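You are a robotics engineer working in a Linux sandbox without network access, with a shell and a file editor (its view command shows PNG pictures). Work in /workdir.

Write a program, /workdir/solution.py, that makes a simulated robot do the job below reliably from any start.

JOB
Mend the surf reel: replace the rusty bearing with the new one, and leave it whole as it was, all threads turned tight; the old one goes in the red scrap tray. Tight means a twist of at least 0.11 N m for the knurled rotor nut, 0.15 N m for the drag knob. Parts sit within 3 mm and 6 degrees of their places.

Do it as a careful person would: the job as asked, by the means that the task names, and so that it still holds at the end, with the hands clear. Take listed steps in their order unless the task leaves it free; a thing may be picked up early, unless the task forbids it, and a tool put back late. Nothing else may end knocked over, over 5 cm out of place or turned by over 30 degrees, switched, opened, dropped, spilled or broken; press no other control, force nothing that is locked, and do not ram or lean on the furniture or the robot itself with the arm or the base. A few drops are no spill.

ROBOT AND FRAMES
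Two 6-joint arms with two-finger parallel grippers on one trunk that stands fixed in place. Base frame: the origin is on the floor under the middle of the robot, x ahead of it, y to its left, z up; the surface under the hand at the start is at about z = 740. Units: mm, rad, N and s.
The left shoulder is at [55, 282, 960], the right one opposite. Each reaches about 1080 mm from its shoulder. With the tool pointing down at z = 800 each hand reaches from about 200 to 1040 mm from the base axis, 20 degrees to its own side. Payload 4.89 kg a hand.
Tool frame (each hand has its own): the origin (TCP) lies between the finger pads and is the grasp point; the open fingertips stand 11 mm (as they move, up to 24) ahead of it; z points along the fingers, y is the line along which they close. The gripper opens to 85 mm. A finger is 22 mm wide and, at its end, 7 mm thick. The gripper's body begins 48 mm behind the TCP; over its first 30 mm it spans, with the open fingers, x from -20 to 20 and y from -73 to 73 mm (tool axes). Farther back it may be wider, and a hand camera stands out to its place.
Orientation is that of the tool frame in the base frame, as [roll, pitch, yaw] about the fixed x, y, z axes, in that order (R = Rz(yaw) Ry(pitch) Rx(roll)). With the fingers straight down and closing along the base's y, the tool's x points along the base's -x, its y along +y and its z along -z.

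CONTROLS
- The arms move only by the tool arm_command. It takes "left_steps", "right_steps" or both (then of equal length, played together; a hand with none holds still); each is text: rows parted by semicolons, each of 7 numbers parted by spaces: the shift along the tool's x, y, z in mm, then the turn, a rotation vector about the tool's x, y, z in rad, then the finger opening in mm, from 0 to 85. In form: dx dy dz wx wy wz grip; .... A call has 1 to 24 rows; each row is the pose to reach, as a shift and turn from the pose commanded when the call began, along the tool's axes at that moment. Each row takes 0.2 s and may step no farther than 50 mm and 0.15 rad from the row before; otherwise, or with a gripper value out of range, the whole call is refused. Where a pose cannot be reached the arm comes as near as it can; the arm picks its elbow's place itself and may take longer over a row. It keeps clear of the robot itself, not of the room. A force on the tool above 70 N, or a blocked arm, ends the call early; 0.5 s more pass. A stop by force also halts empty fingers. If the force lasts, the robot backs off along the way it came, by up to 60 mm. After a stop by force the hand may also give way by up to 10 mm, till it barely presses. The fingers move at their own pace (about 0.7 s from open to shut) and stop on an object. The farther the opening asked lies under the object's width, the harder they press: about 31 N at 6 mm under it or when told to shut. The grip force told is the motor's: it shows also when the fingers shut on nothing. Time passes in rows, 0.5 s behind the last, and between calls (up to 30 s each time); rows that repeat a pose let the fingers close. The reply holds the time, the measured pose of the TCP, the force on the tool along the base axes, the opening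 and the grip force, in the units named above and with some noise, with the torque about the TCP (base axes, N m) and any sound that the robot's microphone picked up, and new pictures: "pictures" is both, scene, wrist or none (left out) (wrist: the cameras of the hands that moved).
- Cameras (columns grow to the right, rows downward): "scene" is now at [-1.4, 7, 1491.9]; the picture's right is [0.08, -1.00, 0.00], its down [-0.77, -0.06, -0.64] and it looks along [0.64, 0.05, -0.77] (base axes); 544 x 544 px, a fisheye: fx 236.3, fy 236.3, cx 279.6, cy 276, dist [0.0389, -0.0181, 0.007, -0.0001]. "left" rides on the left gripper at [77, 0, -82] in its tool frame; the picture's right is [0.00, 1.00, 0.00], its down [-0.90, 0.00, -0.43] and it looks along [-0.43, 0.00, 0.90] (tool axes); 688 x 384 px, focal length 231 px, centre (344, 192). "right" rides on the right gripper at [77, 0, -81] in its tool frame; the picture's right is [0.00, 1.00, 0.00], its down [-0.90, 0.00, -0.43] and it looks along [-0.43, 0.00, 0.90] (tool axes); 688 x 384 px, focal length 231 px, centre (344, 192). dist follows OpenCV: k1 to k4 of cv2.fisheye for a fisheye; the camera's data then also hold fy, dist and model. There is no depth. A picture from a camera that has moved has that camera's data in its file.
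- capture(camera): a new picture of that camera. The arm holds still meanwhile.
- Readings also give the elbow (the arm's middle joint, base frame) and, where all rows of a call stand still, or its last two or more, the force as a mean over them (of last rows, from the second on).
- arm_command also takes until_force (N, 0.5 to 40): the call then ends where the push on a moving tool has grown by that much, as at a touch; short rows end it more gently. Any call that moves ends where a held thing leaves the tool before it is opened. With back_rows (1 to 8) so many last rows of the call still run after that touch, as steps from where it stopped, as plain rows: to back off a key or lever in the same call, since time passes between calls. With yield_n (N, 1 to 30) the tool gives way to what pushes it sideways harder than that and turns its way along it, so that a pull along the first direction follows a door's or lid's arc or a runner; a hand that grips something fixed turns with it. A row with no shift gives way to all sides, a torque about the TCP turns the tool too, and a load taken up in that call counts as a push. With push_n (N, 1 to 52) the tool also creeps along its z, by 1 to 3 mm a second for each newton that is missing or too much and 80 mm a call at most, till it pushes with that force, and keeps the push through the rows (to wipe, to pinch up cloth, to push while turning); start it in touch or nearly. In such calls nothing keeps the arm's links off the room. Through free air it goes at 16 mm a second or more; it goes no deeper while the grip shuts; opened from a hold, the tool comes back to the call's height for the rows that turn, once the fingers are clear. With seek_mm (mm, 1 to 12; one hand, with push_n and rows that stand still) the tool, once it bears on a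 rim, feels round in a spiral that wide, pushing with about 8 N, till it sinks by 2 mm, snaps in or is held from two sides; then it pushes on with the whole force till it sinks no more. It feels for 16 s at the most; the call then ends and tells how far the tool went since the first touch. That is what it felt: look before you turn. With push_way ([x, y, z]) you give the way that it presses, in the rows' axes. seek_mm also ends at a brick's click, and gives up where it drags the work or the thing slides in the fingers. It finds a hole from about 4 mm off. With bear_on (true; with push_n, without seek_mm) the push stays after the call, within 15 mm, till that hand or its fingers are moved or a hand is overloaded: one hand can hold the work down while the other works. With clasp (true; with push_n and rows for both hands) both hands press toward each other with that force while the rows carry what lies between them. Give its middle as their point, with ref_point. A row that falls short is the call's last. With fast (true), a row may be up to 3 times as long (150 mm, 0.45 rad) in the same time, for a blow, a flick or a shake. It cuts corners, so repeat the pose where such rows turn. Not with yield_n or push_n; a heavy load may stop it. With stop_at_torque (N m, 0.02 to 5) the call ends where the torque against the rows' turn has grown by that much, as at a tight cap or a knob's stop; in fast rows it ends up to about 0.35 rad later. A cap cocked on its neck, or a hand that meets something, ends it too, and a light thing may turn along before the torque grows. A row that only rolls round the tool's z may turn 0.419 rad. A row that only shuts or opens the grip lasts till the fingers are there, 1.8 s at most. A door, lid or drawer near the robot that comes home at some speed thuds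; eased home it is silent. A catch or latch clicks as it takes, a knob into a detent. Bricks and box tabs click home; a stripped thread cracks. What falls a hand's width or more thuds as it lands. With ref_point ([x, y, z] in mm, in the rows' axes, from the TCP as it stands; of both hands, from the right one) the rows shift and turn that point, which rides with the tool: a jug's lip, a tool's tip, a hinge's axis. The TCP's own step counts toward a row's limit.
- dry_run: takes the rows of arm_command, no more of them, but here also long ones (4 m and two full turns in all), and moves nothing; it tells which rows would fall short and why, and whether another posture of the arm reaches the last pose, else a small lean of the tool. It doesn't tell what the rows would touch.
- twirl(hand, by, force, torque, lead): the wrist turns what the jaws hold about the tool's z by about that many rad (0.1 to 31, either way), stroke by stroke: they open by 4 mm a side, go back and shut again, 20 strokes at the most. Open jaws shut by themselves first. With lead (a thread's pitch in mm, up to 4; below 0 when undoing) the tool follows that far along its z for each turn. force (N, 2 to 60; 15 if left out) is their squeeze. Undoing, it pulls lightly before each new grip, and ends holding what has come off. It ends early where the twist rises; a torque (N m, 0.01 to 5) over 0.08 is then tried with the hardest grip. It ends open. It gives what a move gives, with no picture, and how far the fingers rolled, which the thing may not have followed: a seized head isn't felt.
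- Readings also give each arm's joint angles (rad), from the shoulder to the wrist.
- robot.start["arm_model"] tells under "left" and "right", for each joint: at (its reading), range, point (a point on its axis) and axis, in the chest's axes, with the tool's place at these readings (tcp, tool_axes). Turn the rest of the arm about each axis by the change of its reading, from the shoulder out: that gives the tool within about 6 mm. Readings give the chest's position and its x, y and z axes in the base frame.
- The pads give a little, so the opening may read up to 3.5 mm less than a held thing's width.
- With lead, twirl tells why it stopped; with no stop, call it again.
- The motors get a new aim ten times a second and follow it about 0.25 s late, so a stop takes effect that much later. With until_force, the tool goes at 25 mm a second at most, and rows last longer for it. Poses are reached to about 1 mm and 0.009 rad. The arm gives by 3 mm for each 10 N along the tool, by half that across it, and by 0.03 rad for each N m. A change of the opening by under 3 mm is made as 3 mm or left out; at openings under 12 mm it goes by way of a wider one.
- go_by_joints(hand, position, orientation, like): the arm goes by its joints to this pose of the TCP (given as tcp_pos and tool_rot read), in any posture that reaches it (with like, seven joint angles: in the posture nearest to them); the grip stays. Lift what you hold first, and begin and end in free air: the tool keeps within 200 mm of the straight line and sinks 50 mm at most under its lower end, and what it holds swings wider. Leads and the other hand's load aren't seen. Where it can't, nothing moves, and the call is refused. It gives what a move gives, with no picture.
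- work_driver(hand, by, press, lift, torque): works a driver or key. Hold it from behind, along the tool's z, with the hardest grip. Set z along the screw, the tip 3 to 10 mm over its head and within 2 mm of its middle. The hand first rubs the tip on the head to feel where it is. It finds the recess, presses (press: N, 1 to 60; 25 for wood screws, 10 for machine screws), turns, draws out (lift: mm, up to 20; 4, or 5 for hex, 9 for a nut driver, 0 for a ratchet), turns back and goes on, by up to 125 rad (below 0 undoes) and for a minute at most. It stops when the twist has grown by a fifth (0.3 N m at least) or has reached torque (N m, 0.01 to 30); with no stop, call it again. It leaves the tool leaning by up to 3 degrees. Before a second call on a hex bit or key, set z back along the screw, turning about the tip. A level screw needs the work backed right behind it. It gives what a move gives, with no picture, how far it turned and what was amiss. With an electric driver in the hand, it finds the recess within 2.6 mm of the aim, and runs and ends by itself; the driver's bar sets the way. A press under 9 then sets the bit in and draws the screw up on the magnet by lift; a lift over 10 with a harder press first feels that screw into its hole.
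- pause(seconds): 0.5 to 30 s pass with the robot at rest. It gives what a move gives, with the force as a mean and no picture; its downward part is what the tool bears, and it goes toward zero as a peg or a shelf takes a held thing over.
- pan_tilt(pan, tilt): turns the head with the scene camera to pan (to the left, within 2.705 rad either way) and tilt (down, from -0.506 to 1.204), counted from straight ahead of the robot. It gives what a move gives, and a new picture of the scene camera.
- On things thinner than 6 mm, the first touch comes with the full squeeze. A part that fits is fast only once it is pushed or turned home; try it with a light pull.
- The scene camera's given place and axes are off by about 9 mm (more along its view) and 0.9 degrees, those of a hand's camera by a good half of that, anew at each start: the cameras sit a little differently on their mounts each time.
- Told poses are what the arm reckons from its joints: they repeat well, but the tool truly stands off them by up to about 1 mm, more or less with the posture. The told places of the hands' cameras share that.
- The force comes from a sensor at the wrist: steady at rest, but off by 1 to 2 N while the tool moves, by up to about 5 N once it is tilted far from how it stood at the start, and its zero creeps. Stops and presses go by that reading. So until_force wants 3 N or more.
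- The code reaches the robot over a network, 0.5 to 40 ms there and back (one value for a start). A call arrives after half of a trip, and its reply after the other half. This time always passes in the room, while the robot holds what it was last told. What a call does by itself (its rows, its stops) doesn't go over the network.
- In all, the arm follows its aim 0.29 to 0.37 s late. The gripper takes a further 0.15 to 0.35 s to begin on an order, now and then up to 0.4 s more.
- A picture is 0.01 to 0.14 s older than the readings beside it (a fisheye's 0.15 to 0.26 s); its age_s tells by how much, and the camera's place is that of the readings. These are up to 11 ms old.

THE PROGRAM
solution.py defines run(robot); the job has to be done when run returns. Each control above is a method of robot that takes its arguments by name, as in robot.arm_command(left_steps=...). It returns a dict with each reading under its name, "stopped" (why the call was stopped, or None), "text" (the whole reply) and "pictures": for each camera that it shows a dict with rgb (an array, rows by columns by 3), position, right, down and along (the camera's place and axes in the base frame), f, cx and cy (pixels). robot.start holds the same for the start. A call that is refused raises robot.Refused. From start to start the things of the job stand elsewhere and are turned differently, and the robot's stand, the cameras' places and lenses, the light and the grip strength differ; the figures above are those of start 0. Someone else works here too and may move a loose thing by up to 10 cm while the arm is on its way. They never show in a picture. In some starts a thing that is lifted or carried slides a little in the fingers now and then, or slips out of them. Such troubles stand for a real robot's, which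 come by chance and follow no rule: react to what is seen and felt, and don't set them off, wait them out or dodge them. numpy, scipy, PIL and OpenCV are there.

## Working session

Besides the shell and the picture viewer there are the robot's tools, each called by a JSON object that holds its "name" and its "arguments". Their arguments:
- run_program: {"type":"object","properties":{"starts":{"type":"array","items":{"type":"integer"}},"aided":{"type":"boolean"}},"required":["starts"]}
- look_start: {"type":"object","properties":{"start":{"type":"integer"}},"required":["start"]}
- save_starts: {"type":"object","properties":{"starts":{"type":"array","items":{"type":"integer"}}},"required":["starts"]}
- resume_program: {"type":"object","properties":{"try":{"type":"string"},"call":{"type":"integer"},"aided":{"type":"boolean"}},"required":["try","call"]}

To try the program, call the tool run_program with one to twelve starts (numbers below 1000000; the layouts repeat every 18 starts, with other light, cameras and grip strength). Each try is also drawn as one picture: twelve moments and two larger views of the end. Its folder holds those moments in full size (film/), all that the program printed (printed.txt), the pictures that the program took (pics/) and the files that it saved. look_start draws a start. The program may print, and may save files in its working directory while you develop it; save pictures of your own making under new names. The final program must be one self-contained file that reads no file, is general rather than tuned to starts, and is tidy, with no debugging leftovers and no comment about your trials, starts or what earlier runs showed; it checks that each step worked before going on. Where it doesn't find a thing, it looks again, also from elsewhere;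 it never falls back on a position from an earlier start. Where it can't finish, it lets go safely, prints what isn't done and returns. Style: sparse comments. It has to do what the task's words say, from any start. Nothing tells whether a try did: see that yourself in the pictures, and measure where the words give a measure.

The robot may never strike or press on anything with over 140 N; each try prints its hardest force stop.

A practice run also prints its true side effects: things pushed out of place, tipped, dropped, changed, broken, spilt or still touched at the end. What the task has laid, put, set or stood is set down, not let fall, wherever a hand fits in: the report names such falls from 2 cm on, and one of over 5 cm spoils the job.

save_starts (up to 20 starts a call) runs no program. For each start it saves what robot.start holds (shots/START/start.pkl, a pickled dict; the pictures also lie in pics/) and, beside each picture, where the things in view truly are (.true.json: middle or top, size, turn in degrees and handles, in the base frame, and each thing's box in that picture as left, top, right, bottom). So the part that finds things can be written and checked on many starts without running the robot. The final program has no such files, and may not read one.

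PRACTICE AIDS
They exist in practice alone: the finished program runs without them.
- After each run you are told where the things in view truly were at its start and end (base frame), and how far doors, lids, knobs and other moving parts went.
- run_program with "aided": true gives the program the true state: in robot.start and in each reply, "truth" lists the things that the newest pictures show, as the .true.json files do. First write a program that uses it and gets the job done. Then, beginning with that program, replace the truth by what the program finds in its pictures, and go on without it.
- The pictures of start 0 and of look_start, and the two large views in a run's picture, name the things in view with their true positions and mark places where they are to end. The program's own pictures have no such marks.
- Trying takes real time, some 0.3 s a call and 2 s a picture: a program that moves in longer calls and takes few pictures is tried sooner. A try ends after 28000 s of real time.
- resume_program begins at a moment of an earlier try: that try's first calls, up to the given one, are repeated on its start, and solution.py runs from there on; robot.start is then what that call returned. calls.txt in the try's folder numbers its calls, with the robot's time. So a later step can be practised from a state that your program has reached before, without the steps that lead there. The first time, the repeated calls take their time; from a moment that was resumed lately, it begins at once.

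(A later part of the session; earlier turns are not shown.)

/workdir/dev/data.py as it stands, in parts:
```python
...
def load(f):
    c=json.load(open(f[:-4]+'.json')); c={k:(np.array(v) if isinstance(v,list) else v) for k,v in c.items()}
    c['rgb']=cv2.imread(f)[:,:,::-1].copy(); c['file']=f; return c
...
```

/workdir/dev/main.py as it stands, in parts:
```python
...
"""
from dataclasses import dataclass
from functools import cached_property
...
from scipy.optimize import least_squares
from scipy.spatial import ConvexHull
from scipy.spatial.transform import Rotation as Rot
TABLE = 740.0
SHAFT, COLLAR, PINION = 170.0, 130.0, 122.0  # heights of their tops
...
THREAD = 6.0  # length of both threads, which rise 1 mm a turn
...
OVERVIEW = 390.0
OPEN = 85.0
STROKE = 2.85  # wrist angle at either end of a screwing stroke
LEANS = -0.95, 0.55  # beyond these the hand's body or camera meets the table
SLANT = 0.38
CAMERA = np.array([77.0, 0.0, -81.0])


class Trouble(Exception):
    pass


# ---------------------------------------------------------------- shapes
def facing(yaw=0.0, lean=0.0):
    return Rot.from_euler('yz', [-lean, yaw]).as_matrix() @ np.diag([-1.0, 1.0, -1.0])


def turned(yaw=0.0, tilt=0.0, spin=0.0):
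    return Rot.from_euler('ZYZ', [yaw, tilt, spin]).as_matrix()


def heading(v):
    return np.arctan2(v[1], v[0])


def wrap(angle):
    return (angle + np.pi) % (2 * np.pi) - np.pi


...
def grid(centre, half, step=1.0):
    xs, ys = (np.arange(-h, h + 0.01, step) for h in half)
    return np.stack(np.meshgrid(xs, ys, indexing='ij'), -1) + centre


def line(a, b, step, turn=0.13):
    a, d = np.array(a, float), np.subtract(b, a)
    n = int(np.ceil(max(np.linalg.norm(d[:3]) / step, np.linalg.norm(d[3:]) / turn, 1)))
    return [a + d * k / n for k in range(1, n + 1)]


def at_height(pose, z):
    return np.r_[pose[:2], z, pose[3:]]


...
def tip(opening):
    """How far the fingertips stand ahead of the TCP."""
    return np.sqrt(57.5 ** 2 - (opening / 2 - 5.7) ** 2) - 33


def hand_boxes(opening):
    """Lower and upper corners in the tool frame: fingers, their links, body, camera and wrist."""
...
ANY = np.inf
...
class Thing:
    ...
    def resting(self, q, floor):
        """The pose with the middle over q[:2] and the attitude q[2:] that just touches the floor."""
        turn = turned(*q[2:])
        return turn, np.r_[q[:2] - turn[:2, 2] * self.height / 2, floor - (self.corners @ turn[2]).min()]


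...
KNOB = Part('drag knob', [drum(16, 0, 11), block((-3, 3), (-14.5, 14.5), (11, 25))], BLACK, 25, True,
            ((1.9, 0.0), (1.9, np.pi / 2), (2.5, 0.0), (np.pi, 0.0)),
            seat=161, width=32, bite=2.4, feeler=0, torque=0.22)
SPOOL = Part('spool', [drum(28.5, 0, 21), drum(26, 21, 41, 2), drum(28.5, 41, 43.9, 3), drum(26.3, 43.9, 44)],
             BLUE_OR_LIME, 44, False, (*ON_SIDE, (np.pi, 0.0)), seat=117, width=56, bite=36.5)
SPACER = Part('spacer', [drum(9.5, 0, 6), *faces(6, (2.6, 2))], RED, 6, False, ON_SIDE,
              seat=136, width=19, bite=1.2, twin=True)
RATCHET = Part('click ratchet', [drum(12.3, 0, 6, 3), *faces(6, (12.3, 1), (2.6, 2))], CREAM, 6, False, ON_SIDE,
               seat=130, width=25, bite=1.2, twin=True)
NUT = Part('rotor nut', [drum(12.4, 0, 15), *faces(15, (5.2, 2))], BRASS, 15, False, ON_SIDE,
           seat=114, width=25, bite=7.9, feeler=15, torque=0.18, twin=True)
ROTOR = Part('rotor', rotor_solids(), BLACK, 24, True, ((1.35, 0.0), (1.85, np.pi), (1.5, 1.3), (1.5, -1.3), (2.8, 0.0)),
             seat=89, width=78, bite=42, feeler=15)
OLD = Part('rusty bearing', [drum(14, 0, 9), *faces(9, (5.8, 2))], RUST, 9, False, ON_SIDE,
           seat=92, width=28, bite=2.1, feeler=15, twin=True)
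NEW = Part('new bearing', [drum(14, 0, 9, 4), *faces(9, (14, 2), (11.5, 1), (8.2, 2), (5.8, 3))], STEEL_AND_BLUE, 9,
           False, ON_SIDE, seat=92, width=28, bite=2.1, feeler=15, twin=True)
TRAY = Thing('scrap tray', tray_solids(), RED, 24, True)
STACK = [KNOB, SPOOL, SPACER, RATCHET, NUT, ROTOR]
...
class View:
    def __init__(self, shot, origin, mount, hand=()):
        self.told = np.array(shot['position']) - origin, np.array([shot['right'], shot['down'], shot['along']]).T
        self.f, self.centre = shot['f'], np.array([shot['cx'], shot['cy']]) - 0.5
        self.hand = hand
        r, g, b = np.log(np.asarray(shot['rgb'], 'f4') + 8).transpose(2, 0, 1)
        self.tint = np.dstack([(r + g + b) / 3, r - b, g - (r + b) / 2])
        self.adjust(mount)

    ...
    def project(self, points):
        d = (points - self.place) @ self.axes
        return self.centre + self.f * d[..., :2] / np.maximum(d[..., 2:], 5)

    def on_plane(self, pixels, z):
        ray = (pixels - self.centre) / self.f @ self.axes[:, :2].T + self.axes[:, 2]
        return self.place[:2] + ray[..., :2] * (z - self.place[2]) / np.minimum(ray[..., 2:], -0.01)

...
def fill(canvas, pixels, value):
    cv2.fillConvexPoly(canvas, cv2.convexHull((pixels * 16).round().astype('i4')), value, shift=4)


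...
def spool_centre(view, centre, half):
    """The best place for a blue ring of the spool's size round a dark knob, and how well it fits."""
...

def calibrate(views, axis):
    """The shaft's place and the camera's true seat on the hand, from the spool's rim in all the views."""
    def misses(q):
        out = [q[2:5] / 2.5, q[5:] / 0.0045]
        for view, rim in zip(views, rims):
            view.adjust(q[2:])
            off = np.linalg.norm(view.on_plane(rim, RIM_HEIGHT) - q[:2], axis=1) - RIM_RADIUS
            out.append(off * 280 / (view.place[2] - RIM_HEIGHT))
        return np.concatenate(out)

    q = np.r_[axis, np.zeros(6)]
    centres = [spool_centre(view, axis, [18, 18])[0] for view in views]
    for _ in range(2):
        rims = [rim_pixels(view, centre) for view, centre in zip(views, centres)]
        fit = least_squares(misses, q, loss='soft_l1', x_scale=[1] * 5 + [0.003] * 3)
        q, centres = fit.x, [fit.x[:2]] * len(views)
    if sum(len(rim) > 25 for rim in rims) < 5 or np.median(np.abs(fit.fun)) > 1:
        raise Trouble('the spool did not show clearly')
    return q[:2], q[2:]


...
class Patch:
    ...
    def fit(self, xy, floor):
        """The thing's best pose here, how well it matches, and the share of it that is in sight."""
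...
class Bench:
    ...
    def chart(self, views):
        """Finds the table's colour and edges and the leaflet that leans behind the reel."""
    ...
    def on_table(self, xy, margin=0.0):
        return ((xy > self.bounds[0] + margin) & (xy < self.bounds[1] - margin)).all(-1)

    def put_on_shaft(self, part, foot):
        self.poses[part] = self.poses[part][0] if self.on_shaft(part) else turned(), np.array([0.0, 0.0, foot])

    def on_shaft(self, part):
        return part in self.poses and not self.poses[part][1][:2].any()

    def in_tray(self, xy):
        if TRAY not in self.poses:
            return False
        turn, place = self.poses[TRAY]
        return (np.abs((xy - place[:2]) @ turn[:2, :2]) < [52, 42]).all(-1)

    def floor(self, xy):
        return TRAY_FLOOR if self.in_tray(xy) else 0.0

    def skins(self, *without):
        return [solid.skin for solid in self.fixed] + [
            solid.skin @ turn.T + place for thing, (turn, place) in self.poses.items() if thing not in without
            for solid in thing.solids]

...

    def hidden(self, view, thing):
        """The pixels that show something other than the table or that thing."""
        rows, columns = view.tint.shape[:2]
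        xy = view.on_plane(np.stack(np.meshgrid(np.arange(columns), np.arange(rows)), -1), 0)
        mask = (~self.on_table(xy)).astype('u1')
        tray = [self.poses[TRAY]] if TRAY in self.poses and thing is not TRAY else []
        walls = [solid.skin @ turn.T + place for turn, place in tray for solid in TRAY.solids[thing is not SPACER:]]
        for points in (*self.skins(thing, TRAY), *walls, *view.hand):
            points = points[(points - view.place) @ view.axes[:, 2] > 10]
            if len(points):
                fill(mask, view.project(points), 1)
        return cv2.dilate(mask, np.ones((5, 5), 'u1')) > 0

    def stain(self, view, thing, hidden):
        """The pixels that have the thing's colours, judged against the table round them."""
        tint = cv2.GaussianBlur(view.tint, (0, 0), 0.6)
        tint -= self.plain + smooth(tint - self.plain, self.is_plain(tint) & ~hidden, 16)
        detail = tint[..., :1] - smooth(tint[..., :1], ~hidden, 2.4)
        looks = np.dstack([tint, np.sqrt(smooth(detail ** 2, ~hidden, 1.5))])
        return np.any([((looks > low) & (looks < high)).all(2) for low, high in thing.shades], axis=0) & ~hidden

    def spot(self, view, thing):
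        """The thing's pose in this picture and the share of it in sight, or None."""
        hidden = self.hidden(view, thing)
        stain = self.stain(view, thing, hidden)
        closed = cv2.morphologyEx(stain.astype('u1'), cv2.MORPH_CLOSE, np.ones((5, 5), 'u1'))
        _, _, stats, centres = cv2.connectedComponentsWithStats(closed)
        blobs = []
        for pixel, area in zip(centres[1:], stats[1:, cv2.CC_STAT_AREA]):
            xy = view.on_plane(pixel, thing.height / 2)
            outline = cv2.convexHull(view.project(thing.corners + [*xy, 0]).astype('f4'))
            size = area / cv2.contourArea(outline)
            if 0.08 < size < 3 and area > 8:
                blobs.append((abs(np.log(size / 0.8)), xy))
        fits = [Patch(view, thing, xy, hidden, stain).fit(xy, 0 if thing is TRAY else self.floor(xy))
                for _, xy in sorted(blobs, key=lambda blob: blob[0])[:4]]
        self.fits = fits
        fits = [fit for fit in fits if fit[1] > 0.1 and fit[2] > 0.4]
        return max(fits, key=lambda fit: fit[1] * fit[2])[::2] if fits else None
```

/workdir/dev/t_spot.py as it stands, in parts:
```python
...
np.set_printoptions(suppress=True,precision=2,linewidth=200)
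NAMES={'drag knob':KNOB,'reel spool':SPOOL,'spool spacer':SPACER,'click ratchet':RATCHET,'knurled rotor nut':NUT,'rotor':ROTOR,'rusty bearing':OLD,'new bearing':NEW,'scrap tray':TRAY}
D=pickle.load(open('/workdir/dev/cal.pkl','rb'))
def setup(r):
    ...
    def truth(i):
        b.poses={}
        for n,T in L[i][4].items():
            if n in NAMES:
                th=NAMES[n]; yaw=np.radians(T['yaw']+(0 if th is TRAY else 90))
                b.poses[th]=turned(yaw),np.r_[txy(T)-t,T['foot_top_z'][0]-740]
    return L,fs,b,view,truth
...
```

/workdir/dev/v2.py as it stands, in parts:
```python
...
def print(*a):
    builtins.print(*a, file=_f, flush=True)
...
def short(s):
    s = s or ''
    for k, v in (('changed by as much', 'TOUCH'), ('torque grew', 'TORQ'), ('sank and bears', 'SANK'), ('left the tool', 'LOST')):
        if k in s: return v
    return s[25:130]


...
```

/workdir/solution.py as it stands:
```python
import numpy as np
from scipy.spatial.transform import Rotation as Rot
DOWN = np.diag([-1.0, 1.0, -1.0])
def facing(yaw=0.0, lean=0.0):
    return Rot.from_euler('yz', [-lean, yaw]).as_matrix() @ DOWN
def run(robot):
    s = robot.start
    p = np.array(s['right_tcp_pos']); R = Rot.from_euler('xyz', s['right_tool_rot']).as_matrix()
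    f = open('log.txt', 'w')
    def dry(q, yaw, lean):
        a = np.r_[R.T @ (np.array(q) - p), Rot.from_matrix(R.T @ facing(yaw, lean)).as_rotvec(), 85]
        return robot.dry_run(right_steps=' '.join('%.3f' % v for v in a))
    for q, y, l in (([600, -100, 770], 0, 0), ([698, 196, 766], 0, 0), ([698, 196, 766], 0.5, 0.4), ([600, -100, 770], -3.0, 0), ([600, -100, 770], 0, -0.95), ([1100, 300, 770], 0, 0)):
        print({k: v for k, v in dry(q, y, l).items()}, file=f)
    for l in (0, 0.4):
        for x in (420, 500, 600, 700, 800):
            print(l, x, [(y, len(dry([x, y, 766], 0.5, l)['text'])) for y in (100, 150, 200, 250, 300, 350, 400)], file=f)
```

```bash
cd /workdir && python - <<'E'
s=open('dev/main.py').read()

s=s.replace('''CAMERA = np.array([77.0, 0.0, -81.0])
''','''CAMERA = np.array([77.0, 0.0, -81.0])
CLEAR = 85.0  # above anything that lies on the table
YAWS = sorted(np.arange(-8, 9) * 0.3, key=abs)
LOOKOUTS = [[0, -170, OVERVIEW, 0, 0], [0, 200, OVERVIEW, 0, 0], [0, 0, OVERVIEW, 0, 0],
            [50, -110, 240, 1.57, 0], [50, 110, 240, -1.57, 0], [-70, -330, 300, 0, 0], [-90, 280, 300, 0, 0]]
CLOSE_UPS = [[40, 60, 235, 0, 0], [40, -60, 235, 0, 0], [0, 0, 215, -1.57, 0], [0, 0, 215, 0, 0], [0, 0, 215, 1.57, 0]]
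''')

s=s.replace('''    def __init__(self, shot, origin, mount, hand=()):''','''    def __init__(self, shot, origin, mount):''')
s=s.replace('''        self.hand = hand
''','''        self.hand = [corners - origin for corners in shot['hand']]
''')

old=s[s.index("    def hidden(self, view, thing):"):s.index("    def stain(self, view, thing, hidden):")]
new='''    def hidden(self, view, thing, aside):
        """The pixels that show something other than that thing or the table, which may be widened by aside."""
        rows, columns = view.tint.shape[:2]
        xy = view.on_plane(np.stack(np.meshgrid(np.arange(columns), np.arange(rows)), -1), 0)
        mask = (~self.on_table(xy, np.array([0, -aside]))).astype('u1')
        tray = [self.poses[TRAY]] if TRAY in self.poses and thing is not TRAY else []
        walls = [solid.skin @ turn.T + place for turn, place in tray for solid in TRAY.solids[thing is not SPACER:]]
        for points in (*self.skins(thing, TRAY), *walls, *view.hand):
            points = points[(points - view.place) @ view.axes[:, 2] > 10]
            if len(points):
                fill(mask, view.project(points), 1)
        return cv2.dilate(mask, np.ones((5, 5), 'u1')) > 0

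'''
s=s.replace(old,new)
s=s.replace('''    def spot(self, view, thing):
        """The thing's pose in this picture and the share of it in sight, or None."""
        hidden = self.hidden(view, thing)
''','''    def spot(self, view, thing, least=0.16, aside=0.0):
        """Notes the thing's pose if this picture shows it, and tells whether it does."""
        hidden = self.hidden(view, thing, aside)
''')
old=s[s.index("        self.fits = fits"):]
new='''        self.fits = fits
        fits = [(match * share, pose) for pose, match, share in fits if match * share > least and share > 0.5]
        if fits:
            self.poses[thing] = max(fits, key=lambda fit: fit[0])[1]
        return bool(fits)

    def review(self, view, *without):
        for thing in list(self.poses):
            if thing not in without and not self.on_shaft(thing):
                self.spot(view, thing, least=0.35)

    def free_places(self, part, barred):
        """Where to lay a part down, the best first: near, apart from the others and not beyond them."""
        places = grid([-30, -30], [150, 330], 15).reshape(-1, 2)
        places = places[self.on_table(places, 55 + part.radius)]
        cloud = self.cloud(part)
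        room = cKDTree(cloud[:, :2]).query(places)[0] - part.radius
        cost = np.linalg.norm(places - [-30, -140], axis=1) + 8 * np.maximum(0, 48 - room) + 1000 * (room < 20)
        for other, (_, place) in self.poses.items():
            if other is not part and not self.on_shaft(other):
                along = np.clip(places @ place[:2] / (places ** 2).sum(1), 0, 1)
                passes = np.linalg.norm(places * along[:, None] - place[:2], axis=1)
                cost += 3 * np.maximum(0, other.radius + part.radius - passes)
        for xy in barred:
            cost += 1000 * (np.linalg.norm(places - xy, axis=1) < 70)
        return places[np.argsort(cost)[:40:4]]


# ---------------------------------------------------------------- the arm

class Arm:
    """Keeps track of the pose last commanded, since rows count from there."""

    def __init__(self, robot, side):
        self.robot, self.side = robot, side
        self.origin = np.array([0.0, 0.0, TABLE])
        self.grip = OPEN
        self.load = self.grasp = self.held_width = None
        self.read(robot.start)
        self.sync()

    def read(self, reply):
        reading = {name[len(self.side) + 1:]: value for name, value in reply.items() if name.startswith(self.side)}
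        self.place = np.array(reading['tcp_pos']) - self.origin
        self.axes = Rot.from_euler('xyz', reading['tool_rot']).as_matrix()
        self.push = reading.get('mean force', reading['ft_force'])[2]
        self.twist = reading['torque'][2]
        self.width = reading['gripper_width']
        self.wrist = reading['joint angles'][6]

    def sync(self):
        yaw, pitch, _ = Rot.from_matrix(self.axes @ facing()).as_euler('ZYX')
        self.pose, self.aim = np.r_[self.place, wrap(yaw + self.wrist) - self.wrist, -pitch], self.axes

    def shift_origin(self, by):
        self.origin, self.place = self.origin + by, self.place - by
        self.pose[:3] -= by

    def steps(self, rows):
        return {self.side + '_steps': '; '.join(' '.join(f'{value:.5f}' for value in row) for row in rows)}

    def rows(self, poses):
        rows, last = [], np.zeros(3)
        for pose in poses:
            turn = Rot.from_matrix(self.aim.T @ facing(*pose[3:])).as_rotvec()
            if np.linalg.norm(turn - last) > np.pi:
                turn *= 1 - 2 * np.pi / np.linalg.norm(turn)
            rows.append([*(pose[:3] - self.pose[:3]) @ self.aim, *turn, self.grip])
            last = turn
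        return rows

    def reaches(self, corners):
        poses = [pose for a, b in zip([self.pose, *corners], corners) for pose in line(a, b, 1000, 0.5)]
        return 'every row is in reach' in self.robot.dry_run(**self.steps(self.rows(poses)))['text']

    def command(self, rows, pose, aim, **options):
        """Plays rows that end at this pose, and tells why they were stopped, if they were."""
        reply = self.robot.arm_command(**self.steps(rows), **options)
        self.read(reply)
        self.pose, self.aim = np.array(pose, float), aim
        stop = reply['stopped'] or ''
        if TOUCHED in stop:
            self.pose[2] = self.place[2]
        elif stop:
            self.sync()
        elif 'push_n' in options:
            self.pose[2] = self.place[2] - 0.3 * self.push
        if self.load and (LOST in stop or self.width < self.held_width - 4):
            self.load = None
            raise Trouble('it slipped out of the fingers')
        return stop

    def play(self, poses, **options):
        for k in range(0, len(poses), 22):
            some = poses[k:k + 22]
            if stop := self.command(self.rows(some), some[-1], facing(*some[-1][3:]), **options):
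                return stop
        return ''

    def spin(self, steps, **options):
        """Plays steps of (depth along the tool, roll about it)."""
        depth, roll = steps[-1]
        return self.command([[0, 0, d, 0, 0, r, self.grip] for d, r in steps],
                            self.pose + [*self.aim[:, 2] * depth, -roll, 0], self.aim @ turned(roll), **options)

    def roll_to(self, wrist):
        steps = ramp(wrist - self.wrist)
        if self.spin(steps + steps[-1:] * 2):
            raise Trouble('the wrist was stopped')

    def go(self, goal, step=35):
        """A straight move through free air."""
        goal = np.array(goal, float)
        for attempt in range(3):
            stop = self.play(line(self.pose, goal, step) + [goal])
            if stop and LOST not in stop:
                break
            if np.linalg.norm(self.place - goal[:3]) < (3 if attempt else 1.5):
                self.pose[:3] += 0.5 * (self.place - self.pose[:3])
                self.aim = self.aim @ Rot.from_rotvec(
                    0.3 * Rot.from_matrix(self.aim.T @ self.axes).as_rotvec()).as_matrix()
                return
            self.sync()
        raise Trouble('the hand did not get through')

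    def creep(self, z, force=4):
        """Goes straight up or down, gently at the end, and tells whether it touched something."""
        goal, near = at_height(self.pose, z), at_height(self.pose, np.clip(self.pose[2], z - 12, z + 12))
        stop = self.play(line(self.pose, near, 4.5) + line(near, goal, 2) + [goal], until_force=force)
        if stop and TOUCHED not in stop:
            raise Trouble('the hand was stopped')
        return bool(stop)

    def set_grip(self, opening):
        self.grip = opening
        self.spin([(0, 0)] * 2)

    def seize(self, part, pose, width, slack=3.5):
        self.set_grip(max(0.0, width - 11))
        if abs(self.width - width) > slack:
            raise Trouble('the fingers did not close on it')
        self.load, self.held_width = part, self.width
        self.grasp = self.aim.T @ pose[0], (pose[1] - self.pose[:3]) @ self.aim

    def release(self, opening):
        self.load = None
        self.set_grip(min(OPEN, opening))

    def carried(self, pose):
        axes = facing(*pose[3:])
        return axes @ self.grasp[0], pose[:3] + axes @ self.grasp[1]

    def load_corners(self):
        return self.load.corners @ self.grasp[0].T + self.grasp[1] if self.load else np.zeros((0, 3))

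    def boxes(self, opening):
        corners = self.load_corners()
        return np.array([*hand_boxes(opening), *([[corners.min(0), corners.max(0)]] if self.load else [])])

    def lowest(self, pose, opening):
        corners = np.concatenate([self.load_corners(), *map(box_corners, hand_boxes(opening))])
        return pose[2] + (corners @ facing(*pose[3:])[2]).min()

    def clearance(self, poses, opening, cloud):
        low, high = self.boxes(opening).transpose(1, 0, 2)[:, :, None]
        least = ANY
        for pose in poses:
            points = (cloud - pose[:3]) @ facing(*pose[3:])
            least = min(least, (np.maximum(np.maximum(low - points, points - high), 0) ** 2).sum(2).min())
        return np.sqrt(least)

    def shoot(self):
        shot = dict(self.robot.capture(camera=self.side)['pictures'][self.side])
        pieces = [*map(box_corners, hand_boxes(min(self.width, OPEN))[:3]), self.load_corners()]
        return {**shot, 'hand': [corners @ self.axes.T + self.place + self.origin for corners in pieces]}


# ---------------------------------------------------------------- grasps

def hand_at(point, yaw, lean, width, floor, side=0.0, depth=0.0):
    """The pose with the point between the fingertips, or as near to it as the floor lets them."""
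    axes = facing(yaw, lean)
    tips = point - axes @ [side, 0, -depth]
    tips[2] = max(tips[2], floor + 1.2 + 11 * abs(np.sin(lean)))
    return np.r_[tips - axes[:, 2] * tip(width), yaw, lean]


def upright_grasp(part, foot, yaw, lean):
    return hand_at(foot + [0, 0, part.bite], yaw, lean, part.width, foot[2], 5 * np.sign(lean))


def grasps(part, pose, floor):
    """Hand poses to take a loose part with, the best first, and its width between the fingers."""
    turn, foot = pose
    if turn[2, 2] > 0.95:
        own = heading(turn[:, 0])
        yaws = [own, wrap(own + np.pi)] if part is ROTOR else YAWS
        return [upright_grasp(part, foot, yaw, lean) for lean in (0, SLANT, -SLANT) for yaw in yaws], part.width
    if turn[2, 2] < -0.98:
        ways, across = YAWS, turn[:, 1]
    else:
        way = heading(turn[:, 2])
        ways, across = [way, wrap(way + np.pi)][:1 + part.twin], turned(way)[:, 1]
    points = np.concatenate([solid.skin for solid in part.solids])
    span = points[np.abs(points[:, 2] - part.height / 2) < 11] @ turn.T @ across
    point, width = part.middle(pose) + across * (span.max() + span.min()) / 2, np.ptp(span)
    # From either side the hand then leans the other way, which stands the part up.
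    leans = (0.4, np.pi), (0.2, np.pi), (-0.8, 0), (0, np.pi), (-0.5, 0), (0, 0)
    return [hand_at(point, wrap(way + flip), lean, width, floor, -4 if flip else 4, 5)
            for lean, flip in leans for way in ways], width


# ---------------------------------------------------------------- the job

class Job:
    def __init__(self, robot):
        self.robot, self.arm, self.bench = robot, Arm(robot, 'right'), Bench()
        self.failures = Trouble, robot.Refused
        self.mount = np.zeros(6)
        self.barred = []

    def persist(self, step, part):
        for attempt in range(7):
            try:
                if attempt:
                    self.recover(part)
                return step(part)
            except self.failures as trouble:
                print(f'{part.name}: {trouble}')
        raise Trouble(f'gave up on the {part.name}')

    def recover(self, part):
        """Frees the hand after a mishap and finds out whether the part is on the shaft."""
        arm, bench = self.arm, self.bench
        arm.sync_after_push()
        at_reel = np.linalg.norm(arm.pose[:2]) < 35
        if arm.load and not (at_reel and arm.carried(arm.pose)[1][2] < SHAFT - 16):
            self.rise()
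            self.look_round(part)
            return self.park()
        if arm.lowest(arm.pose, arm.grip) < SHAFT + 10 or arm.load:
            arm.release(max(arm.grip, part.spread))
        xy = arm.pose[:2].copy()
        self.rise()
        bench.poses.pop(part, None)
        if at_reel:
            self.feel(part)
        else:
            bench.poses[part] = turned(), np.r_[xy, 0]
        if not bench.on_shaft(part):
            self.look_round(part)

    # Moving

    def above(self, pose, opening):
        """The pose lifted till the hand and its load are over whatever is there."""
        level = CLEAR
        if np.linalg.norm(pose[:2]) < 45:
            level = max([SHAFT] + [self.bench.poses[part][1][2] + part.top for part in STACK
                                   if self.bench.on_shaft(part) and part is not self.arm.load]) + 12
        return at_height(pose, pose[2] + max(0, level - self.arm.lowest(pose, opening)))

    def rise(self):
        self.arm.go(self.above(self.arm.pose, self.arm.grip), step=12)

    def route(self, goal, opening, *onward):
        """The corners of a clear way within the arm's reach, up, across and down, or None."""
        def clear(a, b):
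            return np.abs((b - a) * [1, 1, 0, 100, 100]).max() < 10 or min(
                arm.clearance(line(a, b, 15, 0.2), width, cloud) for width in {arm.grip, opening}) > 10

        arm, cloud = self.arm, self.bench.cloud(self.arm.load)
        for shares in ((0, 1), (0, 0.5), (0.5, 1)):
            for z in np.arange(max(arm.pose[2], goal[2]), OVERVIEW + 60, 20):
                corners = [*(at_height(arm.pose + (goal - arm.pose) * share, z) for share in shares), goal]
                if all(map(clear, [arm.pose, *corners], corners)):
                    if arm.reaches([*corners, *onward]):
                        return corners
                    break
        return None

    def approach(self, poses, opening=None, target=None):
        """Goes to a place above the first of these poses that has room and is in reach, and returns that pose."""
        arm = self.arm
        opening = arm.grip if opening is None else opening
        cloud = self.bench.cloud(arm.load, target)
        cramped = []
        for pose in poses:
            column = [pose + [0, 0, up, 0, 0] for up in range(0, 160, 12)]
            room = arm.clearance(column, opening, cloud)
            if room <= 7:
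                cramped.append((room, pose))
            elif self.travel(pose, opening):
                return pose
        for room, pose in sorted(cramped, key=lambda entry: -entry[0]):
            if room > 1 and self.travel(pose, opening):
                return pose
        raise Trouble('the hand cannot get there')

    def travel(self, pose, opening):
        arm = self.arm
        corners = self.route(self.above(pose, opening), opening, pose)
        for k, corner in enumerate(corners or ()):
            if k == 2 and opening != arm.grip:
                arm.set_grip(opening)
            if np.abs((corner - arm.pose) * [1, 1, 1, 100, 100]).max() > 0.8:
                arm.go(corner)
        return bool(corners)

    def over_shaft(self, z, opening, yaw=0.0):
        if not self.travel(np.array([0, 0, z, yaw, 0.0]), opening):
            raise Trouble('the hand cannot get over the shaft')

    # Finding

    def view(self):
        return View(self.arm.shoot(), self.arm.origin, self.mount)

    def survey(self):
        arm = self.arm
        Arm(self.robot, 'left').go([400, 450, 460, 0, 0])
        for xy in ([600, -100], [600, 100], [600, -300], [500, -100], [700, -200]):
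            arm.go([*xy, OVERVIEW, 0, 0])
            shots = [arm.shoot()]
            axis, score = spool_centre(View(shots[0], arm.origin, self.mount), xy, [200, 300])
            if score > 0.3:
                break
        else:
            raise Trouble('the reel is nowhere in sight')
        arm.shift_origin([*axis, 0])
        for pose in np.array(LOOKOUTS[:2] + CLOSE_UPS):
            if arm.reaches([pose]):
                arm.go(pose)
                shots.append(arm.shoot())
        self.centre_on_spool(shots)
        top = KNOB.seat + KNOB.height + tip(0)
        arm.go([0, 0, top + 20, 0, 0])
        arm.set_grip(0.0)
        if not arm.creep(top - 8):
            raise Trouble('the drag knob is not where the pictures put it')
        arm.shift_origin([0, 0, arm.place[2] - top])
        arm.go([0, 0, top + 15, 0, 0])
        views = self.centre_on_spool(shots)[:3]
        self.bench.chart(views)
        for thing in (TRAY, NEW):
            if not any(self.bench.spot(view, thing, least=0.3) for view in views):
                self.locate(thing)

    def centre_on_spool(self, shots):
        axis, self.mount = calibrate([View(shot, self.arm.origin, self.mount) for shot in shots])
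        self.arm.shift_origin([*axis, 0])
        return [View(shot, self.arm.origin, self.mount) for shot in shots]

    def look_round(self, *without):
        if self.travel(np.array([-20, 0, 330, 0, 0.0]), self.arm.grip if self.arm.load else OPEN):
            self.bench.review(self.view(), *without)

    def look_at(self, thing):
        """Measures a loose thing from close by, following it if it has moved, and tells whether it is there."""
        def blocked(pose):
            sight = pose[:3] + facing(*pose[3:]) @ CAMERA - middle
            along = np.clip(over @ sight / (sight @ sight), 0, 1)
            return round(max(0, 22 - np.linalg.norm(over - along[:, None] * sight, axis=1).min()) / 5)

        bench = self.bench
        for _ in range(4):
            middle = thing.middle(bench.poses[thing])
            cloud = bench.cloud(thing)
            over = cloud[cloud[:, 2] > 2 * middle[2] + 3] - middle
            poses = [np.r_[middle - facing(yaw, lean)[:, 2] * (away + thing.top / 2), yaw, lean]
                     for away, lean in ((100, 0), (150, 0), (110, 0.4), (220, 0)) for yaw in YAWS]
            self.approach(sorted(poses, key=blocked), OPEN, thing)
            if not bench.spot(self.view(), thing, aside=0 if bench.on_table(middle[:2], 40) else 350):
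                return False
            if np.linalg.norm(thing.middle(bench.poses[thing]) - middle) < 15:
                return True
        return False

    def locate(self, thing):
        bench = self.bench
        if bench.on_shaft(thing) or thing in bench.poses and self.look_at(thing):
            return
        for aside, pose in product((0, 350), np.array(LOOKOUTS)):
            bench.poses.pop(thing, None)
            if self.travel(pose, OPEN):
                view = self.view()
                bench.review(view)
                if bench.spot(view, thing, aside=aside) and self.look_at(thing):
                    return
        bench.poses.pop(thing, None)
        raise Trouble(f'the {thing.name} is nowhere in sight')

    def feel(self, part):
        """Finds with the fingertips how high the part sits on the shaft, and tells whether it is seated."""
        arm, reach = self.arm, part.height + tip(part.feeler)
        self.over_shaft(SHAFT + part.top + 40, part.feeler)
        found = arm.creep(part.seat + reach - 3)
        foot = arm.place[2] - reach
        self.bench.poses.pop(part, None)
        if found and foot > part.seat - 2.5:
            self.bench.put_on_shaft(part, foot)
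        self.rise()
        return found and abs(foot - part.seat) < 1.5

    # Handling on the table

    def pick(self, part):
        arm, bench = self.arm, self.bench
        poses, width = grasps(part, bench.poses[part], bench.floor(part.middle(bench.poses[part])[:2]))
        pose = self.approach(poses, min(OPEN, width + 13), part)
        if arm.creep(pose[2], force=7):
            raise Trouble('the fingers came down on something')
        arm.seize(part, bench.poses[part], width, 3.5 if width == part.width else 8)
        del bench.poses[part]
        self.rise()

    def set_down(self, places):
        """Stands the load on the first of these places that will do."""
        arm, bench, part = self.arm, self.bench, self.arm.load
        ups = [arm.grasp[0][:, 2] * sign for sign in (1, -1)[:1 + part.twin]]
        lean = np.clip(min((np.arctan2(-up[0], -up[2]) for up in ups), key=lambda a: abs(a - np.mean(LEANS))), *LEANS)
        hands = [np.array([0, 0, 0, yaw, lean]) for yaw in YAWS]
        if part is ROTOR:
            hands.sort(key=lambda pose: abs(heading(arm.carried(pose)[0][:, 0])))
        poses = [pose + [*(xy - part.middle(arm.carried(pose))[:2]), bench.floor(xy) - arm.lowest(pose, arm.width), 0, 0]
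                 for xy in places for pose in hands]
        pose = self.approach(poses, spare=12)
        xy = part.middle(arm.carried(pose))[:2]
        arm.creep(pose[2] - 5)
        if arm.place[2] > pose[2] + 5:
            self.barred.append(xy)
            raise Trouble('something lay in the way')
        own = heading(arm.carried(pose)[0][:, 0])
        arm.release(arm.width + 13)
        bench.poses[part] = part.resting(np.r_[xy, own, 0, 0], bench.floor(xy))
        self.rise()

    def park(self):
        self.set_down(self.bench.free_places(self.arm.load, self.barred))

    def fetch(self, part):
        """Takes a loose part up, setting it down in between till it is held square."""
        for _ in range(5):
            self.pick(part)
            square = np.diag(facing() @ self.arm.grasp[0]) > 0.99
            if square[2] and (square[0] or part is not ROTOR):
                return
            self.park()
            self.locate(part)
        raise Trouble('it does not stand upright')

    # Handling on the shaft

    def grip_on_shaft(self, part, lean=0.0):
        arm, pose = self.arm, self.bench.poses[part]
        hand = upright_grasp(part, pose[1], 0.0, lean)
        if not self.travel(hand, part.spread) or arm.creep(hand[2], force=7):
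            raise Trouble('the fingers did not get round it')
        arm.seize(part, pose, part.width)

    def regrip(self, part, wrist, foot):
        """Lets go, turns the wrist and grips again; tells the torque that was read in between."""
        arm = self.arm
        arm.release(part.spread)
        arm.play([np.array([0, 0, foot + part.hold, arm.pose[3], 0])])
        arm.roll_to(wrist)
        idle = arm.push, arm.twist
        arm.seize(part, (turned(), np.array([0, 0, foot])), part.width)
        return idle

    def unscrew(self, part):
        arm, foot = self.arm, self.bench.poses[part][1][2]
        for _ in range(10):
            idle, _ = self.regrip(part, STROKE, foot)
            if arm.spin([(-1.2, 0), *ramp(-2 * STROKE, -1.2), *[(-3, -2 * STROKE)] * 3]):
                raise Trouble('it would not turn')
            if arm.push - idle > -2.5 and not arm.creep(arm.pose[2] + 8, force=6):
                return
            foot = min(foot + STROKE / np.pi, part.seat + THREAD)
        raise Trouble('it did not come loose')

    def screw(self, part, foot):
        arm = self.arm
        left = (foot - part.seat) * 2 * np.pi
        for _ in range(16):
            step, before = 0.41 if left > 12 else 0.14, arm.wrist
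            stop = arm.spin(ramp(min(STROKE - arm.wrist, 23 * step), 1.0, step), stop_at_torque=0.08)
            left -= arm.wrist - before
            seated = stop and left < 8
            _, idle = self.regrip(part, -0.5 if seated else -STROKE, part.seat + max(0, left / 2 / np.pi - 0.3))
            for _ in range(14 if seated else 0):
                arm.spin([(0, 0.08)] * 2)
                if arm.twist - idle >= part.torque:
                    return
        raise Trouble('it did not get tight')

    def wring_off(self, part):
        """Works a tight bearing up off its seat, twisting it to and fro."""
        swing = 0.135 * np.array([1, 2, 3, 4, 3, 2, 1, 0, -1, -2, -3, -4, -3, -2, -1, 0])
        for foot in np.arange(self.bench.poses[part][1][2], COLLAR + 8, len(swing) / 3):
            poses = [upright_grasp(part, np.array([0, 0, foot + k / 3]), yaw, SLANT) for k, yaw in enumerate(swing, 1)]
            if self.arm.play(poses):
                raise Trouble('it would not come off')

    def pull(self, part):
        self.grip_on_shaft(part, SLANT if part is OLD else 0.0)
        if part is OLD:
            self.wring_off(part)
        elif part.torque:
            self.unscrew(part)
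        del self.bench.poses[part]
        self.rise()

    def slide_on(self, part):
        """Lowers the held part over the shaft till it rests, feeling for the way at each ledge."""
        def foot():
            return arm.place[2] - part.hold

        arm = self.arm
        rest = PINION - 8 if part is NEW else part.seat + THREAD * bool(part.torque)
        for _ in range(6):
            arm.creep(rest + part.hold - 4)
            if foot() < rest + 1.5:
                return
            if part is not NEW or foot() > COLLAR - 4:
                if SETTLED in arm.spin([(0, 0)] * 2, push_n=10, seek_mm=3) and foot() < rest + 3.5:
                    return
            if part is NEW and foot() < COLLAR - 1:
                arm.spin([(0, 0.3 * k) for k in (*range(1, 4), *range(4, -4, -1), *range(-4, 1))], push_n=14)
                if foot() < PINION - 4:
                    return
        raise Trouble('it did not go onto the shaft')

    def press_home(self, part, foot):
        arm, reach = self.arm, part.height + tip(part.feeler)
        self.over_shaft(foot + reach, part.feeler)
        arm.creep(foot + reach - 6)
        for force in (45, 52):
            if arm.place[2] > part.seat + reach + 1:
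                arm.spin([(0, 0)] * 14, push_n=force)
        self.rise()

    # The steps

    def take_off(self, part):
        self.locate(part)
        if self.bench.on_shaft(part):
            self.pull(part)
            self.park()

    def scrap(self, part):
        arm, bench = self.arm, self.bench
        self.locate(TRAY)
        self.locate(part)
        if bench.on_shaft(part):
            self.pull(part)
        else:
            self.pick(part)
        for _ in range(3):
            turn, place = bench.poses[TRAY]
            places = [place[:2] + turn[:2, 0] * along for along in (0, 22, -22)]
            self.approach(self.landings(places))
            if not bench.spot(self.view(), TRAY):
                raise Trouble('the tray is gone')
            if np.linalg.norm(bench.poses[TRAY][1] - place) < 10:
                break
        self.set_down(places)
        self.locate(part)
        if not bench.in_tray(part.middle(bench.poses[part])[:2]):
            raise Trouble('it is not in the tray')

    def put_on(self, part):
        arm, bench = self.arm, self.bench
        self.locate(part)
        foot = bench.poses[part][1][2]
        if not bench.on_shaft(part):
            self.fetch(part)
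            own = heading(arm.carried(np.zeros(5))[0][:, 0])
            self.over_shaft(SHAFT + part.hold, arm.grip, wrap(2 * (KNOB_START - own)) / 2 if part is KNOB else 0.0)
            foot = SHAFT
        elif part is not NEW or foot > PINION - 4:
            self.grip_on_shaft(part)
        if arm.load:
            if foot > part.seat + THREAD - 0.5 or not part.torque:
                self.slide_on(part)
            foot = arm.place[2] - part.hold
            if part.torque:
                self.screw(part, min(foot, part.seat + THREAD))
            arm.release(part.spread)
            bench.put_on_shaft(part, foot)
            self.rise()
        if part is NEW:
            self.press_home(part, foot)
        if not self.feel(part):
            raise Trouble('it is not seated')

    def withdraw(self):
        arm = self.arm
        try:
            if arm.load:
                self.recover(arm.load)
        except self.failures:
            pass
        arm.go(at_height(arm.pose, max(arm.pose[2], 300)), step=20)


def run(robot):
    job = Job(robot)
    plan = [*((job.take_off, part) for part in STACK), (job.scrap, OLD),
            *((job.put_on, part) for part in (NEW, *reversed(STACK)))]
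    try:
        job.survey()
        while plan:
            job.persist(*plan[0])
            del plan[0]
        print('The reel is mended.')
    except job.failures as trouble:
        print(f'Stopped, {trouble}. Not done:',
              ', '.join(f'{step.__name__.replace("_", " ")} the {part.name}' for step, part in plan))
    job.withdraw()
'''
s=s.replace(old,new)
open('dev/main.py','w').write(s)
E
```

```text
(no output)
```

```bash
cd /workdir && python - <<'E'
s=open('dev/main.py').read()
def rep(a,b,n=1):
    global s
    assert s.count(a)>=1,a
    s=s.replace(a,b)
def between(a,b,new):
    global s
    i=s.index(a); j=s.index(b,i)
    s=s[:i]+new+s[j:]
rep("import ConvexHull","import ConvexHull, cKDTree")
rep('''YAWS = sorted''','''KNOB_START = -0.26  # the yaw from which the knob's turns end as it stood
YAWS = sorted''')
rep('''

class Trouble(Exception):''','''TOUCHED, LOST, SETTLED = 'changed by as much', 'left the tool', 'held from two sides'


class Trouble(Exception):''')
rep('''def at_height(pose, z):''','''def ramp(angle, depth=0.0, step=0.41):
    n = max(1, int(np.ceil(abs(angle) / step)))
    return [(depth, angle * k / n) for k in range(1, n + 1)]


def at_height(pose, z):''')
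rep("def calibrate(views, axis):","def calibrate(views):")
rep('''    q = np.r_[axis, np.zeros(6)]
    centres = [spool_centre(view, axis, [18, 18])[0] for view in views]''','''    q = np.zeros(8)
    centres = [spool_centre(view, q[:2], [18, 18])[0] for view in views]''')
rep("self.poses[part] = self.poses[part][0] if self.on_shaft(part) else turned(), np.array([0.0, 0.0, foot])","self.poses[part] = turned(), np.array([0.0, 0.0, foot])")
rep('''    def review(self, view, *without):
        for thing in list(self.poses):
            if thing not in without and not self.on_shaft(thing):''','''    def review(self, view):
        for thing in list(self.poses):
            if not self.on_shaft(thing):''')
rep("(places ** 2).sum(1), 0, 1)","((places ** 2).sum(1) + 1), 0, 1)")
rep('''    def lowest(self, pose, opening):
        corners = np.concatenate([self.load_corners(), *map(box_corners, hand_boxes(opening))])''','''    def lowest(self, pose):
        corners = np.concatenate([self.load_corners(), *map(box_corners, hand_boxes(self.width if self.load else 12))])''')
between("    def recover(self, part):","    # Finding",'''    def recover(self, part):
        """Frees the hand after a mishap and looks what has become of things."""
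        arm, bench = self.arm, self.bench
        xy = arm.pose[:2].copy()
        at_reel = np.linalg.norm(xy) < 35
        if not arm.load or at_reel and arm.carried(arm.pose)[1][2] < SHAFT - 16:
            arm.let_go()
        self.rise()
        if not arm.load and (at_reel or bench.on_shaft(part)):
            self.feel(part)
        elif not arm.load and part not in bench.poses:
            bench.poses[part] = turned(), np.r_[xy, 0]
        if not bench.on_shaft(part) and self.travel(np.array([-20, 0, 330, 0, 0.0]), None if arm.load else OPEN):
            bench.review(self.view())
        if arm.load:
            self.park()

    # Moving

    def above(self, pose):
        """The pose, lifted till the hand and its load are over whatever may be there."""
        level = CLEAR
        if np.linalg.norm(pose[:2]) < 45:
            level = 12 + max([SHAFT] + [self.bench.poses[part][1][2] + part.top for part in self.bench.poses
                                        if self.bench.on_shaft(part)])
        return at_height(pose, pose[2] + max(0, level - self.arm.lowest(pose)))

    def rise(self):
        self.arm.go(self.above(self.arm.pose), step=12)

    def route(self, pose, opening):
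        """The corners of a clear way up, across and down to above the pose, all in reach, or None."""
        def clear(a, b):
            upright = np.abs((b - a) * [1, 1, 0, 100, 100]).max() < 10
            return upright or all(arm.clearance(line(a, b, 15, 0.2), width, cloud) > 10 for width in widths)

        arm, cloud, goal = self.arm, self.bench.cloud(), self.above(pose)
        widths = [arm.width] if opening is None else [arm.width, opening]
        for shares in ((0, 1), (0, 0.5), (0.5, 1)):
            for z in np.arange(max(arm.pose[2], goal[2]), OVERVIEW + 60, 20):
                corners = [*(at_height(arm.pose + (goal - arm.pose) * share, z) for share in shares), goal]
                if all(map(clear, [arm.pose, *corners], corners)):
                    if arm.reaches([*corners, pose]):
                        return corners
                    break
        return None

    def travel(self, pose, opening=None):
        arm, corners = self.arm, self.route(pose, opening)
        for corner in corners or ():
            if corner is corners[-1] and opening not in (None, arm.grip):
                arm.set_grip(opening)
            if np.abs((corner - arm.pose) * [1, 1, 1, 100, 100]).max() > 0.5:
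                arm.go(corner)
        return bool(corners)

    def approach(self, poses, opening=None, target=None):
        """Goes to above the first of these poses that has room and is in reach, and returns it, or None."""
        cloud, width = self.bench.cloud(target), min(OPEN, self.arm.width + 13) if opening is None else opening
        cramped = []
        for pose in poses:
            room = self.arm.clearance([pose + [0, 0, up, 0, 0] for up in range(0, 160, 12)], width, cloud)
            if room <= 7:
                cramped.append((room, pose))
            elif self.travel(pose, opening):
                return pose
        for room, pose in sorted(cramped, key=lambda entry: -entry[0]):
            if room > 1 and self.travel(pose, opening):
                return pose
        return None

    def over_shaft(self, opening=None, yaw=0.0):
        if not self.travel(np.array([0, 0, SHAFT, yaw, 0.0]), opening):
            raise Trouble('the hand cannot get over the shaft')

''')
between("    def look_round(self","    def look_at(","")
rep('''            self.approach(sorted(poses, key=blocked), OPEN, thing)
            if not bench.spot(''','''            if self.approach(sorted(poses, key=blocked), OPEN, thing) is None:
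                return False
            if not bench.spot(''')
rep('''        bench.poses.pop(thing, None)
        raise Trouble(f'the {thing.name} is nowhere in sight')''','''        bench.poses.pop(thing, None)
        raise Trouble(f'the {thing.name} is nowhere in sight')''')
between("    def feel(self, part):","    # Handling on the table",'''    def feel(self, part):
        """Finds with the fingertips how high the part sits on the shaft, and tells whether it is seated."""
        arm, bench, reach = self.arm, self.bench, part.height + tip(part.feeler)
        if not bench.on_shaft(part):
            bench.put_on_shaft(part, SHAFT)
        self.over_shaft(part.feeler)
        found = arm.creep(part.seat + reach - 3)
        foot = arm.place[2] - reach
        del bench.poses[part]
        if found and foot > part.seat - 2.5:
            bench.put_on_shaft(part, foot)
        self.rise()
        return found and abs(foot - part.seat) < 1.5

''')
rep('''        if arm.creep(pose[2], force=7):
            raise Trouble('the fingers came down on something')''','''        if pose is None or arm.creep(pose[2], force=7):
            raise Trouble('the fingers did not get round it')''')
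between("    def set_down(self, places):","    def park(self):",'''    def bring(self, places):
        """Carries the load to above the first of these places that will do; returns the pose that stands it there."""
        arm, part = self.arm, self.arm.load
        ups = [arm.grasp[0][:, 2] * sign for sign in (1, -1)[:1 + part.twin]]
        lean = min((np.arctan2(-up[0], -up[2]) for up in ups), key=lambda lean: abs(lean - np.mean(LEANS)))
        hands = [np.array([0, 0, 0, yaw, np.clip(lean, *LEANS)]) for yaw in YAWS]
        if part is ROTOR:
            hands.sort(key=lambda hand: abs(heading(arm.carried(hand)[0][:, 0])))
        shifts = [np.r_[part.middle(arm.carried(hand))[:2], arm.lowest(hand), 0, 0] for hand in hands]
        pose = self.approach([hand - shift + [*xy, self.bench.floor(xy), 0, 0]
                              for xy in places for hand, shift in zip(hands, shifts)])
        if pose is None:
            raise Trouble('there is no room to set it down')
        return pose

    def set_down(self, pose):
        arm, bench, part = self.arm, self.bench, self.arm.load
        xy, yaw = part.middle(arm.carried(pose))[:2], heading(arm.carried(pose)[0][:, 0])
        arm.creep(pose[2] - 6)
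        if arm.place[2] > pose[2] + 5:
            self.barred.append(xy)
            raise Trouble('something lay in the way')
        arm.let_go()
        bench.poses[part] = part.resting(np.r_[xy, yaw, 0, 0], bench.floor(xy))
        self.rise()

''')
rep("self.set_down(self.bench.free_places(self.arm.load, self.barred))","self.set_down(self.bring(self.bench.free_places(self.arm.load, self.barred)))")
rep('''    def carried(self, pose):''','''    def let_go(self):
        if self.load or self.width > self.grip + 2:
            self.release(self.width + 12)

    def carried(self, pose):''')
rep('''        """Lets go, turns the wrist and grips again; tells the torque that was read in between."""''','''        """Lets go, turns the wrist and grips again; returns the push and twist that were read in between."""''')
rep('''        """Lowers the held part over the shaft till it rests, feeling for the way at each ledge."""''','''        """Lowers the held part over the shaft, feeling for the way at each ledge; returns where its foot rests."""''')
rep('''            if foot() < rest + 1.5:
                return
''','''            if foot() < rest + 1.5:
                return rest
''')
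rep('''and foot() < rest + 3.5:
                    return
''','''and foot() < rest + 3.5:
                    return rest
''')
rep('''                if foot() < PINION - 4:
                    return
''','''                if foot() < PINION - 4:
                    return foot()
''')
rep('''        self.over_shaft(foot + reach, part.feeler)
        arm.creep(foot + reach - 6)''','''        self.over_shaft(part.feeler)
        arm.creep(foot + reach - 8)''')
rep('''            places = [place[:2] + turn[:2, 0] * along for along in (0, 22, -22)]
            self.approach(self.landings(places))
''','''            pose = self.bring([place[:2] + turn[:2, 0] * along for along in (0, 22, -22)])
''')
rep("        self.set_down(places)\n","        self.set_down(pose)\n")
rep("self.over_shaft(SHAFT + part.hold, arm.grip, wrap(2 * (KNOB_START - own)) / 2 if part is KNOB else 0.0)","self.over_shaft(yaw=wrap(2 * (KNOB_START - own)) / 2 if part is KNOB else 0.0)")
rep('''                self.slide_on(part)
            foot = arm.place[2] - part.hold
            if part.torque:
                self.screw(part, min(foot, part.seat + THREAD))
''','''                foot = self.slide_on(part)
            if part.torque:
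                self.screw(part, foot)
''')
between("    def withdraw(self):","def run(robot):",'''    def withdraw(self):
        arm = self.arm
        for _ in range(3):
            with suppress(*self.failures):
                if arm.load:
                    self.recover(arm.load)
                arm.let_go()
                return arm.go(at_height(arm.pose, max(arm.pose[2], 300)), step=20)


''')
rep("from dataclasses import dataclass","from contextlib import suppress\nfrom dataclasses import dataclass")
open('dev/main.py','w').write(s)
E
cat > dev/tail.py <<'E'


# ======================= development wrapper
import pickle as _pk, traceback as _tb, builtins as _bi
np.set_printoptions(suppress=True, precision=2, linewidth=220)
_log = open('log.txt', 'w')
_TRUTH = {}
_NAMES = {KNOB: 'drag knob', SPOOL: 'reel spool', SPACER: 'spool spacer', RATCHET: 'click ratchet', NUT: 'knurled rotor nut', ROTOR: 'rotor', OLD: 'rusty bearing', NEW: 'new bearing', TRAY: 'scrap tray'}
_S = dict(depth=0, calls=0, job=None, shots=0, spots=[])
def L(*a):
    _bi.print('  ' * _S['depth'], *a, sep=' ', file=_log, flush=True)
def print(*a):
    L('!!!', *a); _bi.print(*a)
def _short(s):
    s = s or ''
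    for k, v in ((TOUCHED, 'TOUCH'), ('torque grew', 'TORQ'), ('sank and bears', 'SANK'), (LOST, 'LOST')):
        if k in s: return v
    return s[:160]
def _true(part):
    t = _TRUTH.get(_NAMES.get(part)); o = _S['job'].arm.origin
    if not t: return ''
    return 'TRUE %s yaw %s tilt %s foot %s' % (np.array((t.get('centre') or t.get('top'))[:2]) - o[:2], t.get('yaw'), t.get('tilt'), np.array(t.get('foot_top_z', [0, 0])) - 740)
class _Robot:
    def __init__(self, robot):
        self.r, self.start, self.Refused = robot, robot.start, robot.Refused
    def __getattr__(self, name):
        def call(**kw):
            try:
                r = getattr(self.r, name)(**kw)
            except self.Refused as e:
                L('REFUSED', name, kw, e); raise
            _S['calls'] += 1
            _TRUTH.update({t['name']: t for t in r.get('truth', [])})
            if name == 'capture': _S['shots'] += 1
            if name == 'dry_run' and 'every row is in reach' not in r['text']: L('dry', r['text'][:150].replace('\n', ' '))
            if name == 'arm_command' and 'right_steps' in kw:
                o = _S['job'].arm.origin; rows = kw['right_steps'].split(';')
                L('#%d t%.0f n%d g%.0f' % (_S['calls'], r['t'], len(rows), float(rows[-1].split()[-1])), {k: v for k, v in kw.items() if k != 'right_steps'} or '', np.array(r['right_tcp_pos']) - o, 'j%.2f' % r['right_joint angles'][6], 'F', r.get('right_mean force', r['right_ft_force']), 'T%.2f' % r['right_torque'][2], 'w', r['right_gripper_width'], _short(r['stopped']), r.get('heard') or '')
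            return r
        return call
def _trace(cls, name, truth=False):
    f = getattr(cls, name)
    def g(self, *a, **k):
        L('>', name, *[x.name for x in a if isinstance(x, Thing)]); _S['depth'] += 1
        try:
            r = f(self, *a, **k)
            if r is not None and name != 'centre_on_spool': L('=', r)
            if truth and a: (t := _true(a[0])) and L(t)
            return r
        finally:
            _S['depth'] -= 1
    g.__name__ = name
    setattr(cls, name, g)
for _n in 'recover look_at feel pick unscrew screw wring_off slide_on press_home take_off scrap put_on'.split(): _trace(Job, _n, True)
for _n in 'bring set_down withdraw survey'.split(): _trace(Job, _n)
_spot = Bench.spot
def _spot2(self, view, thing, **k):
    job = _S['job']
    _S['spots'].append((view.index, thing.name, job.arm.origin.copy(), job.mount.copy(), {t.name: p for t, p in self.poses.items()}, view.hand, k))
    _pk.dump((_S['spots'], [s.corners for s in self.fixed], self.plain, self.bounds), open('spots.pkl', 'wb'))
    r = _spot(self, view, thing, **k)
    L('spot', len(_S['spots']) - 1, 'pic', view.index, thing.name, r, *['(%s yaw %.0f tilt %.0f m%.2f s%.2f)' % (thing.middle(p)[:2], np.degrees(heading(p[0][:, 0])), np.degrees(np.arccos(min(1, p[0][2, 2]))), m, sh) for p, m, sh in self.fits if m > 0.05], _true(thing))
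    return r
Bench.spot = _spot2
_shoot = Arm.shoot
def _shoot2(self):
    s = _shoot(self); s['index'] = _S['shots']; return s
Arm.shoot = _shoot2
_vinit = View.__init__
def _vinit2(self, shot, *a):
    _vinit(self, shot, *a); self.index = shot['index']
View.__init__ = _vinit2
_jinit = Job.__init__
def _jinit2(self, robot):
    _jinit(self, robot); _S['job'] = self
Job.__init__ = _jinit2
_centre = Job.centre_on_spool
def _centre2(self, shots):
    r = _centre(self, shots); L('origin', self.arm.origin, 'mount', self.mount * [1, 1, 1, 57, 57, 57], _true(KNOB)); return r
Job.centre_on_spool = _centre2
_run = run
def run(robot):
    try:
        _run(_Robot(robot))
    except Exception:
        L(_tb.format_exc()); _bi.print(_tb.format_exc()[-600:])
E
cat > dev/build.sh <<'E'
#!/bin/sh
cd /workdir && cat dev/main.py dev/tail.py $1 > solution.py && python -m pyflakes dev/main.py 2>/dev/null; python -c "import ast;ast.parse(open('/workdir/solution.py').read())"
E
chmod +x dev/build.sh; dev/build.sh; cd /tmp && python -c "
import sys; sys.path.insert(0,'/workdir'); import solution"; wc -l /workdir/dev/main.py
```

```text
1129 /workdir/dev/main.py
```

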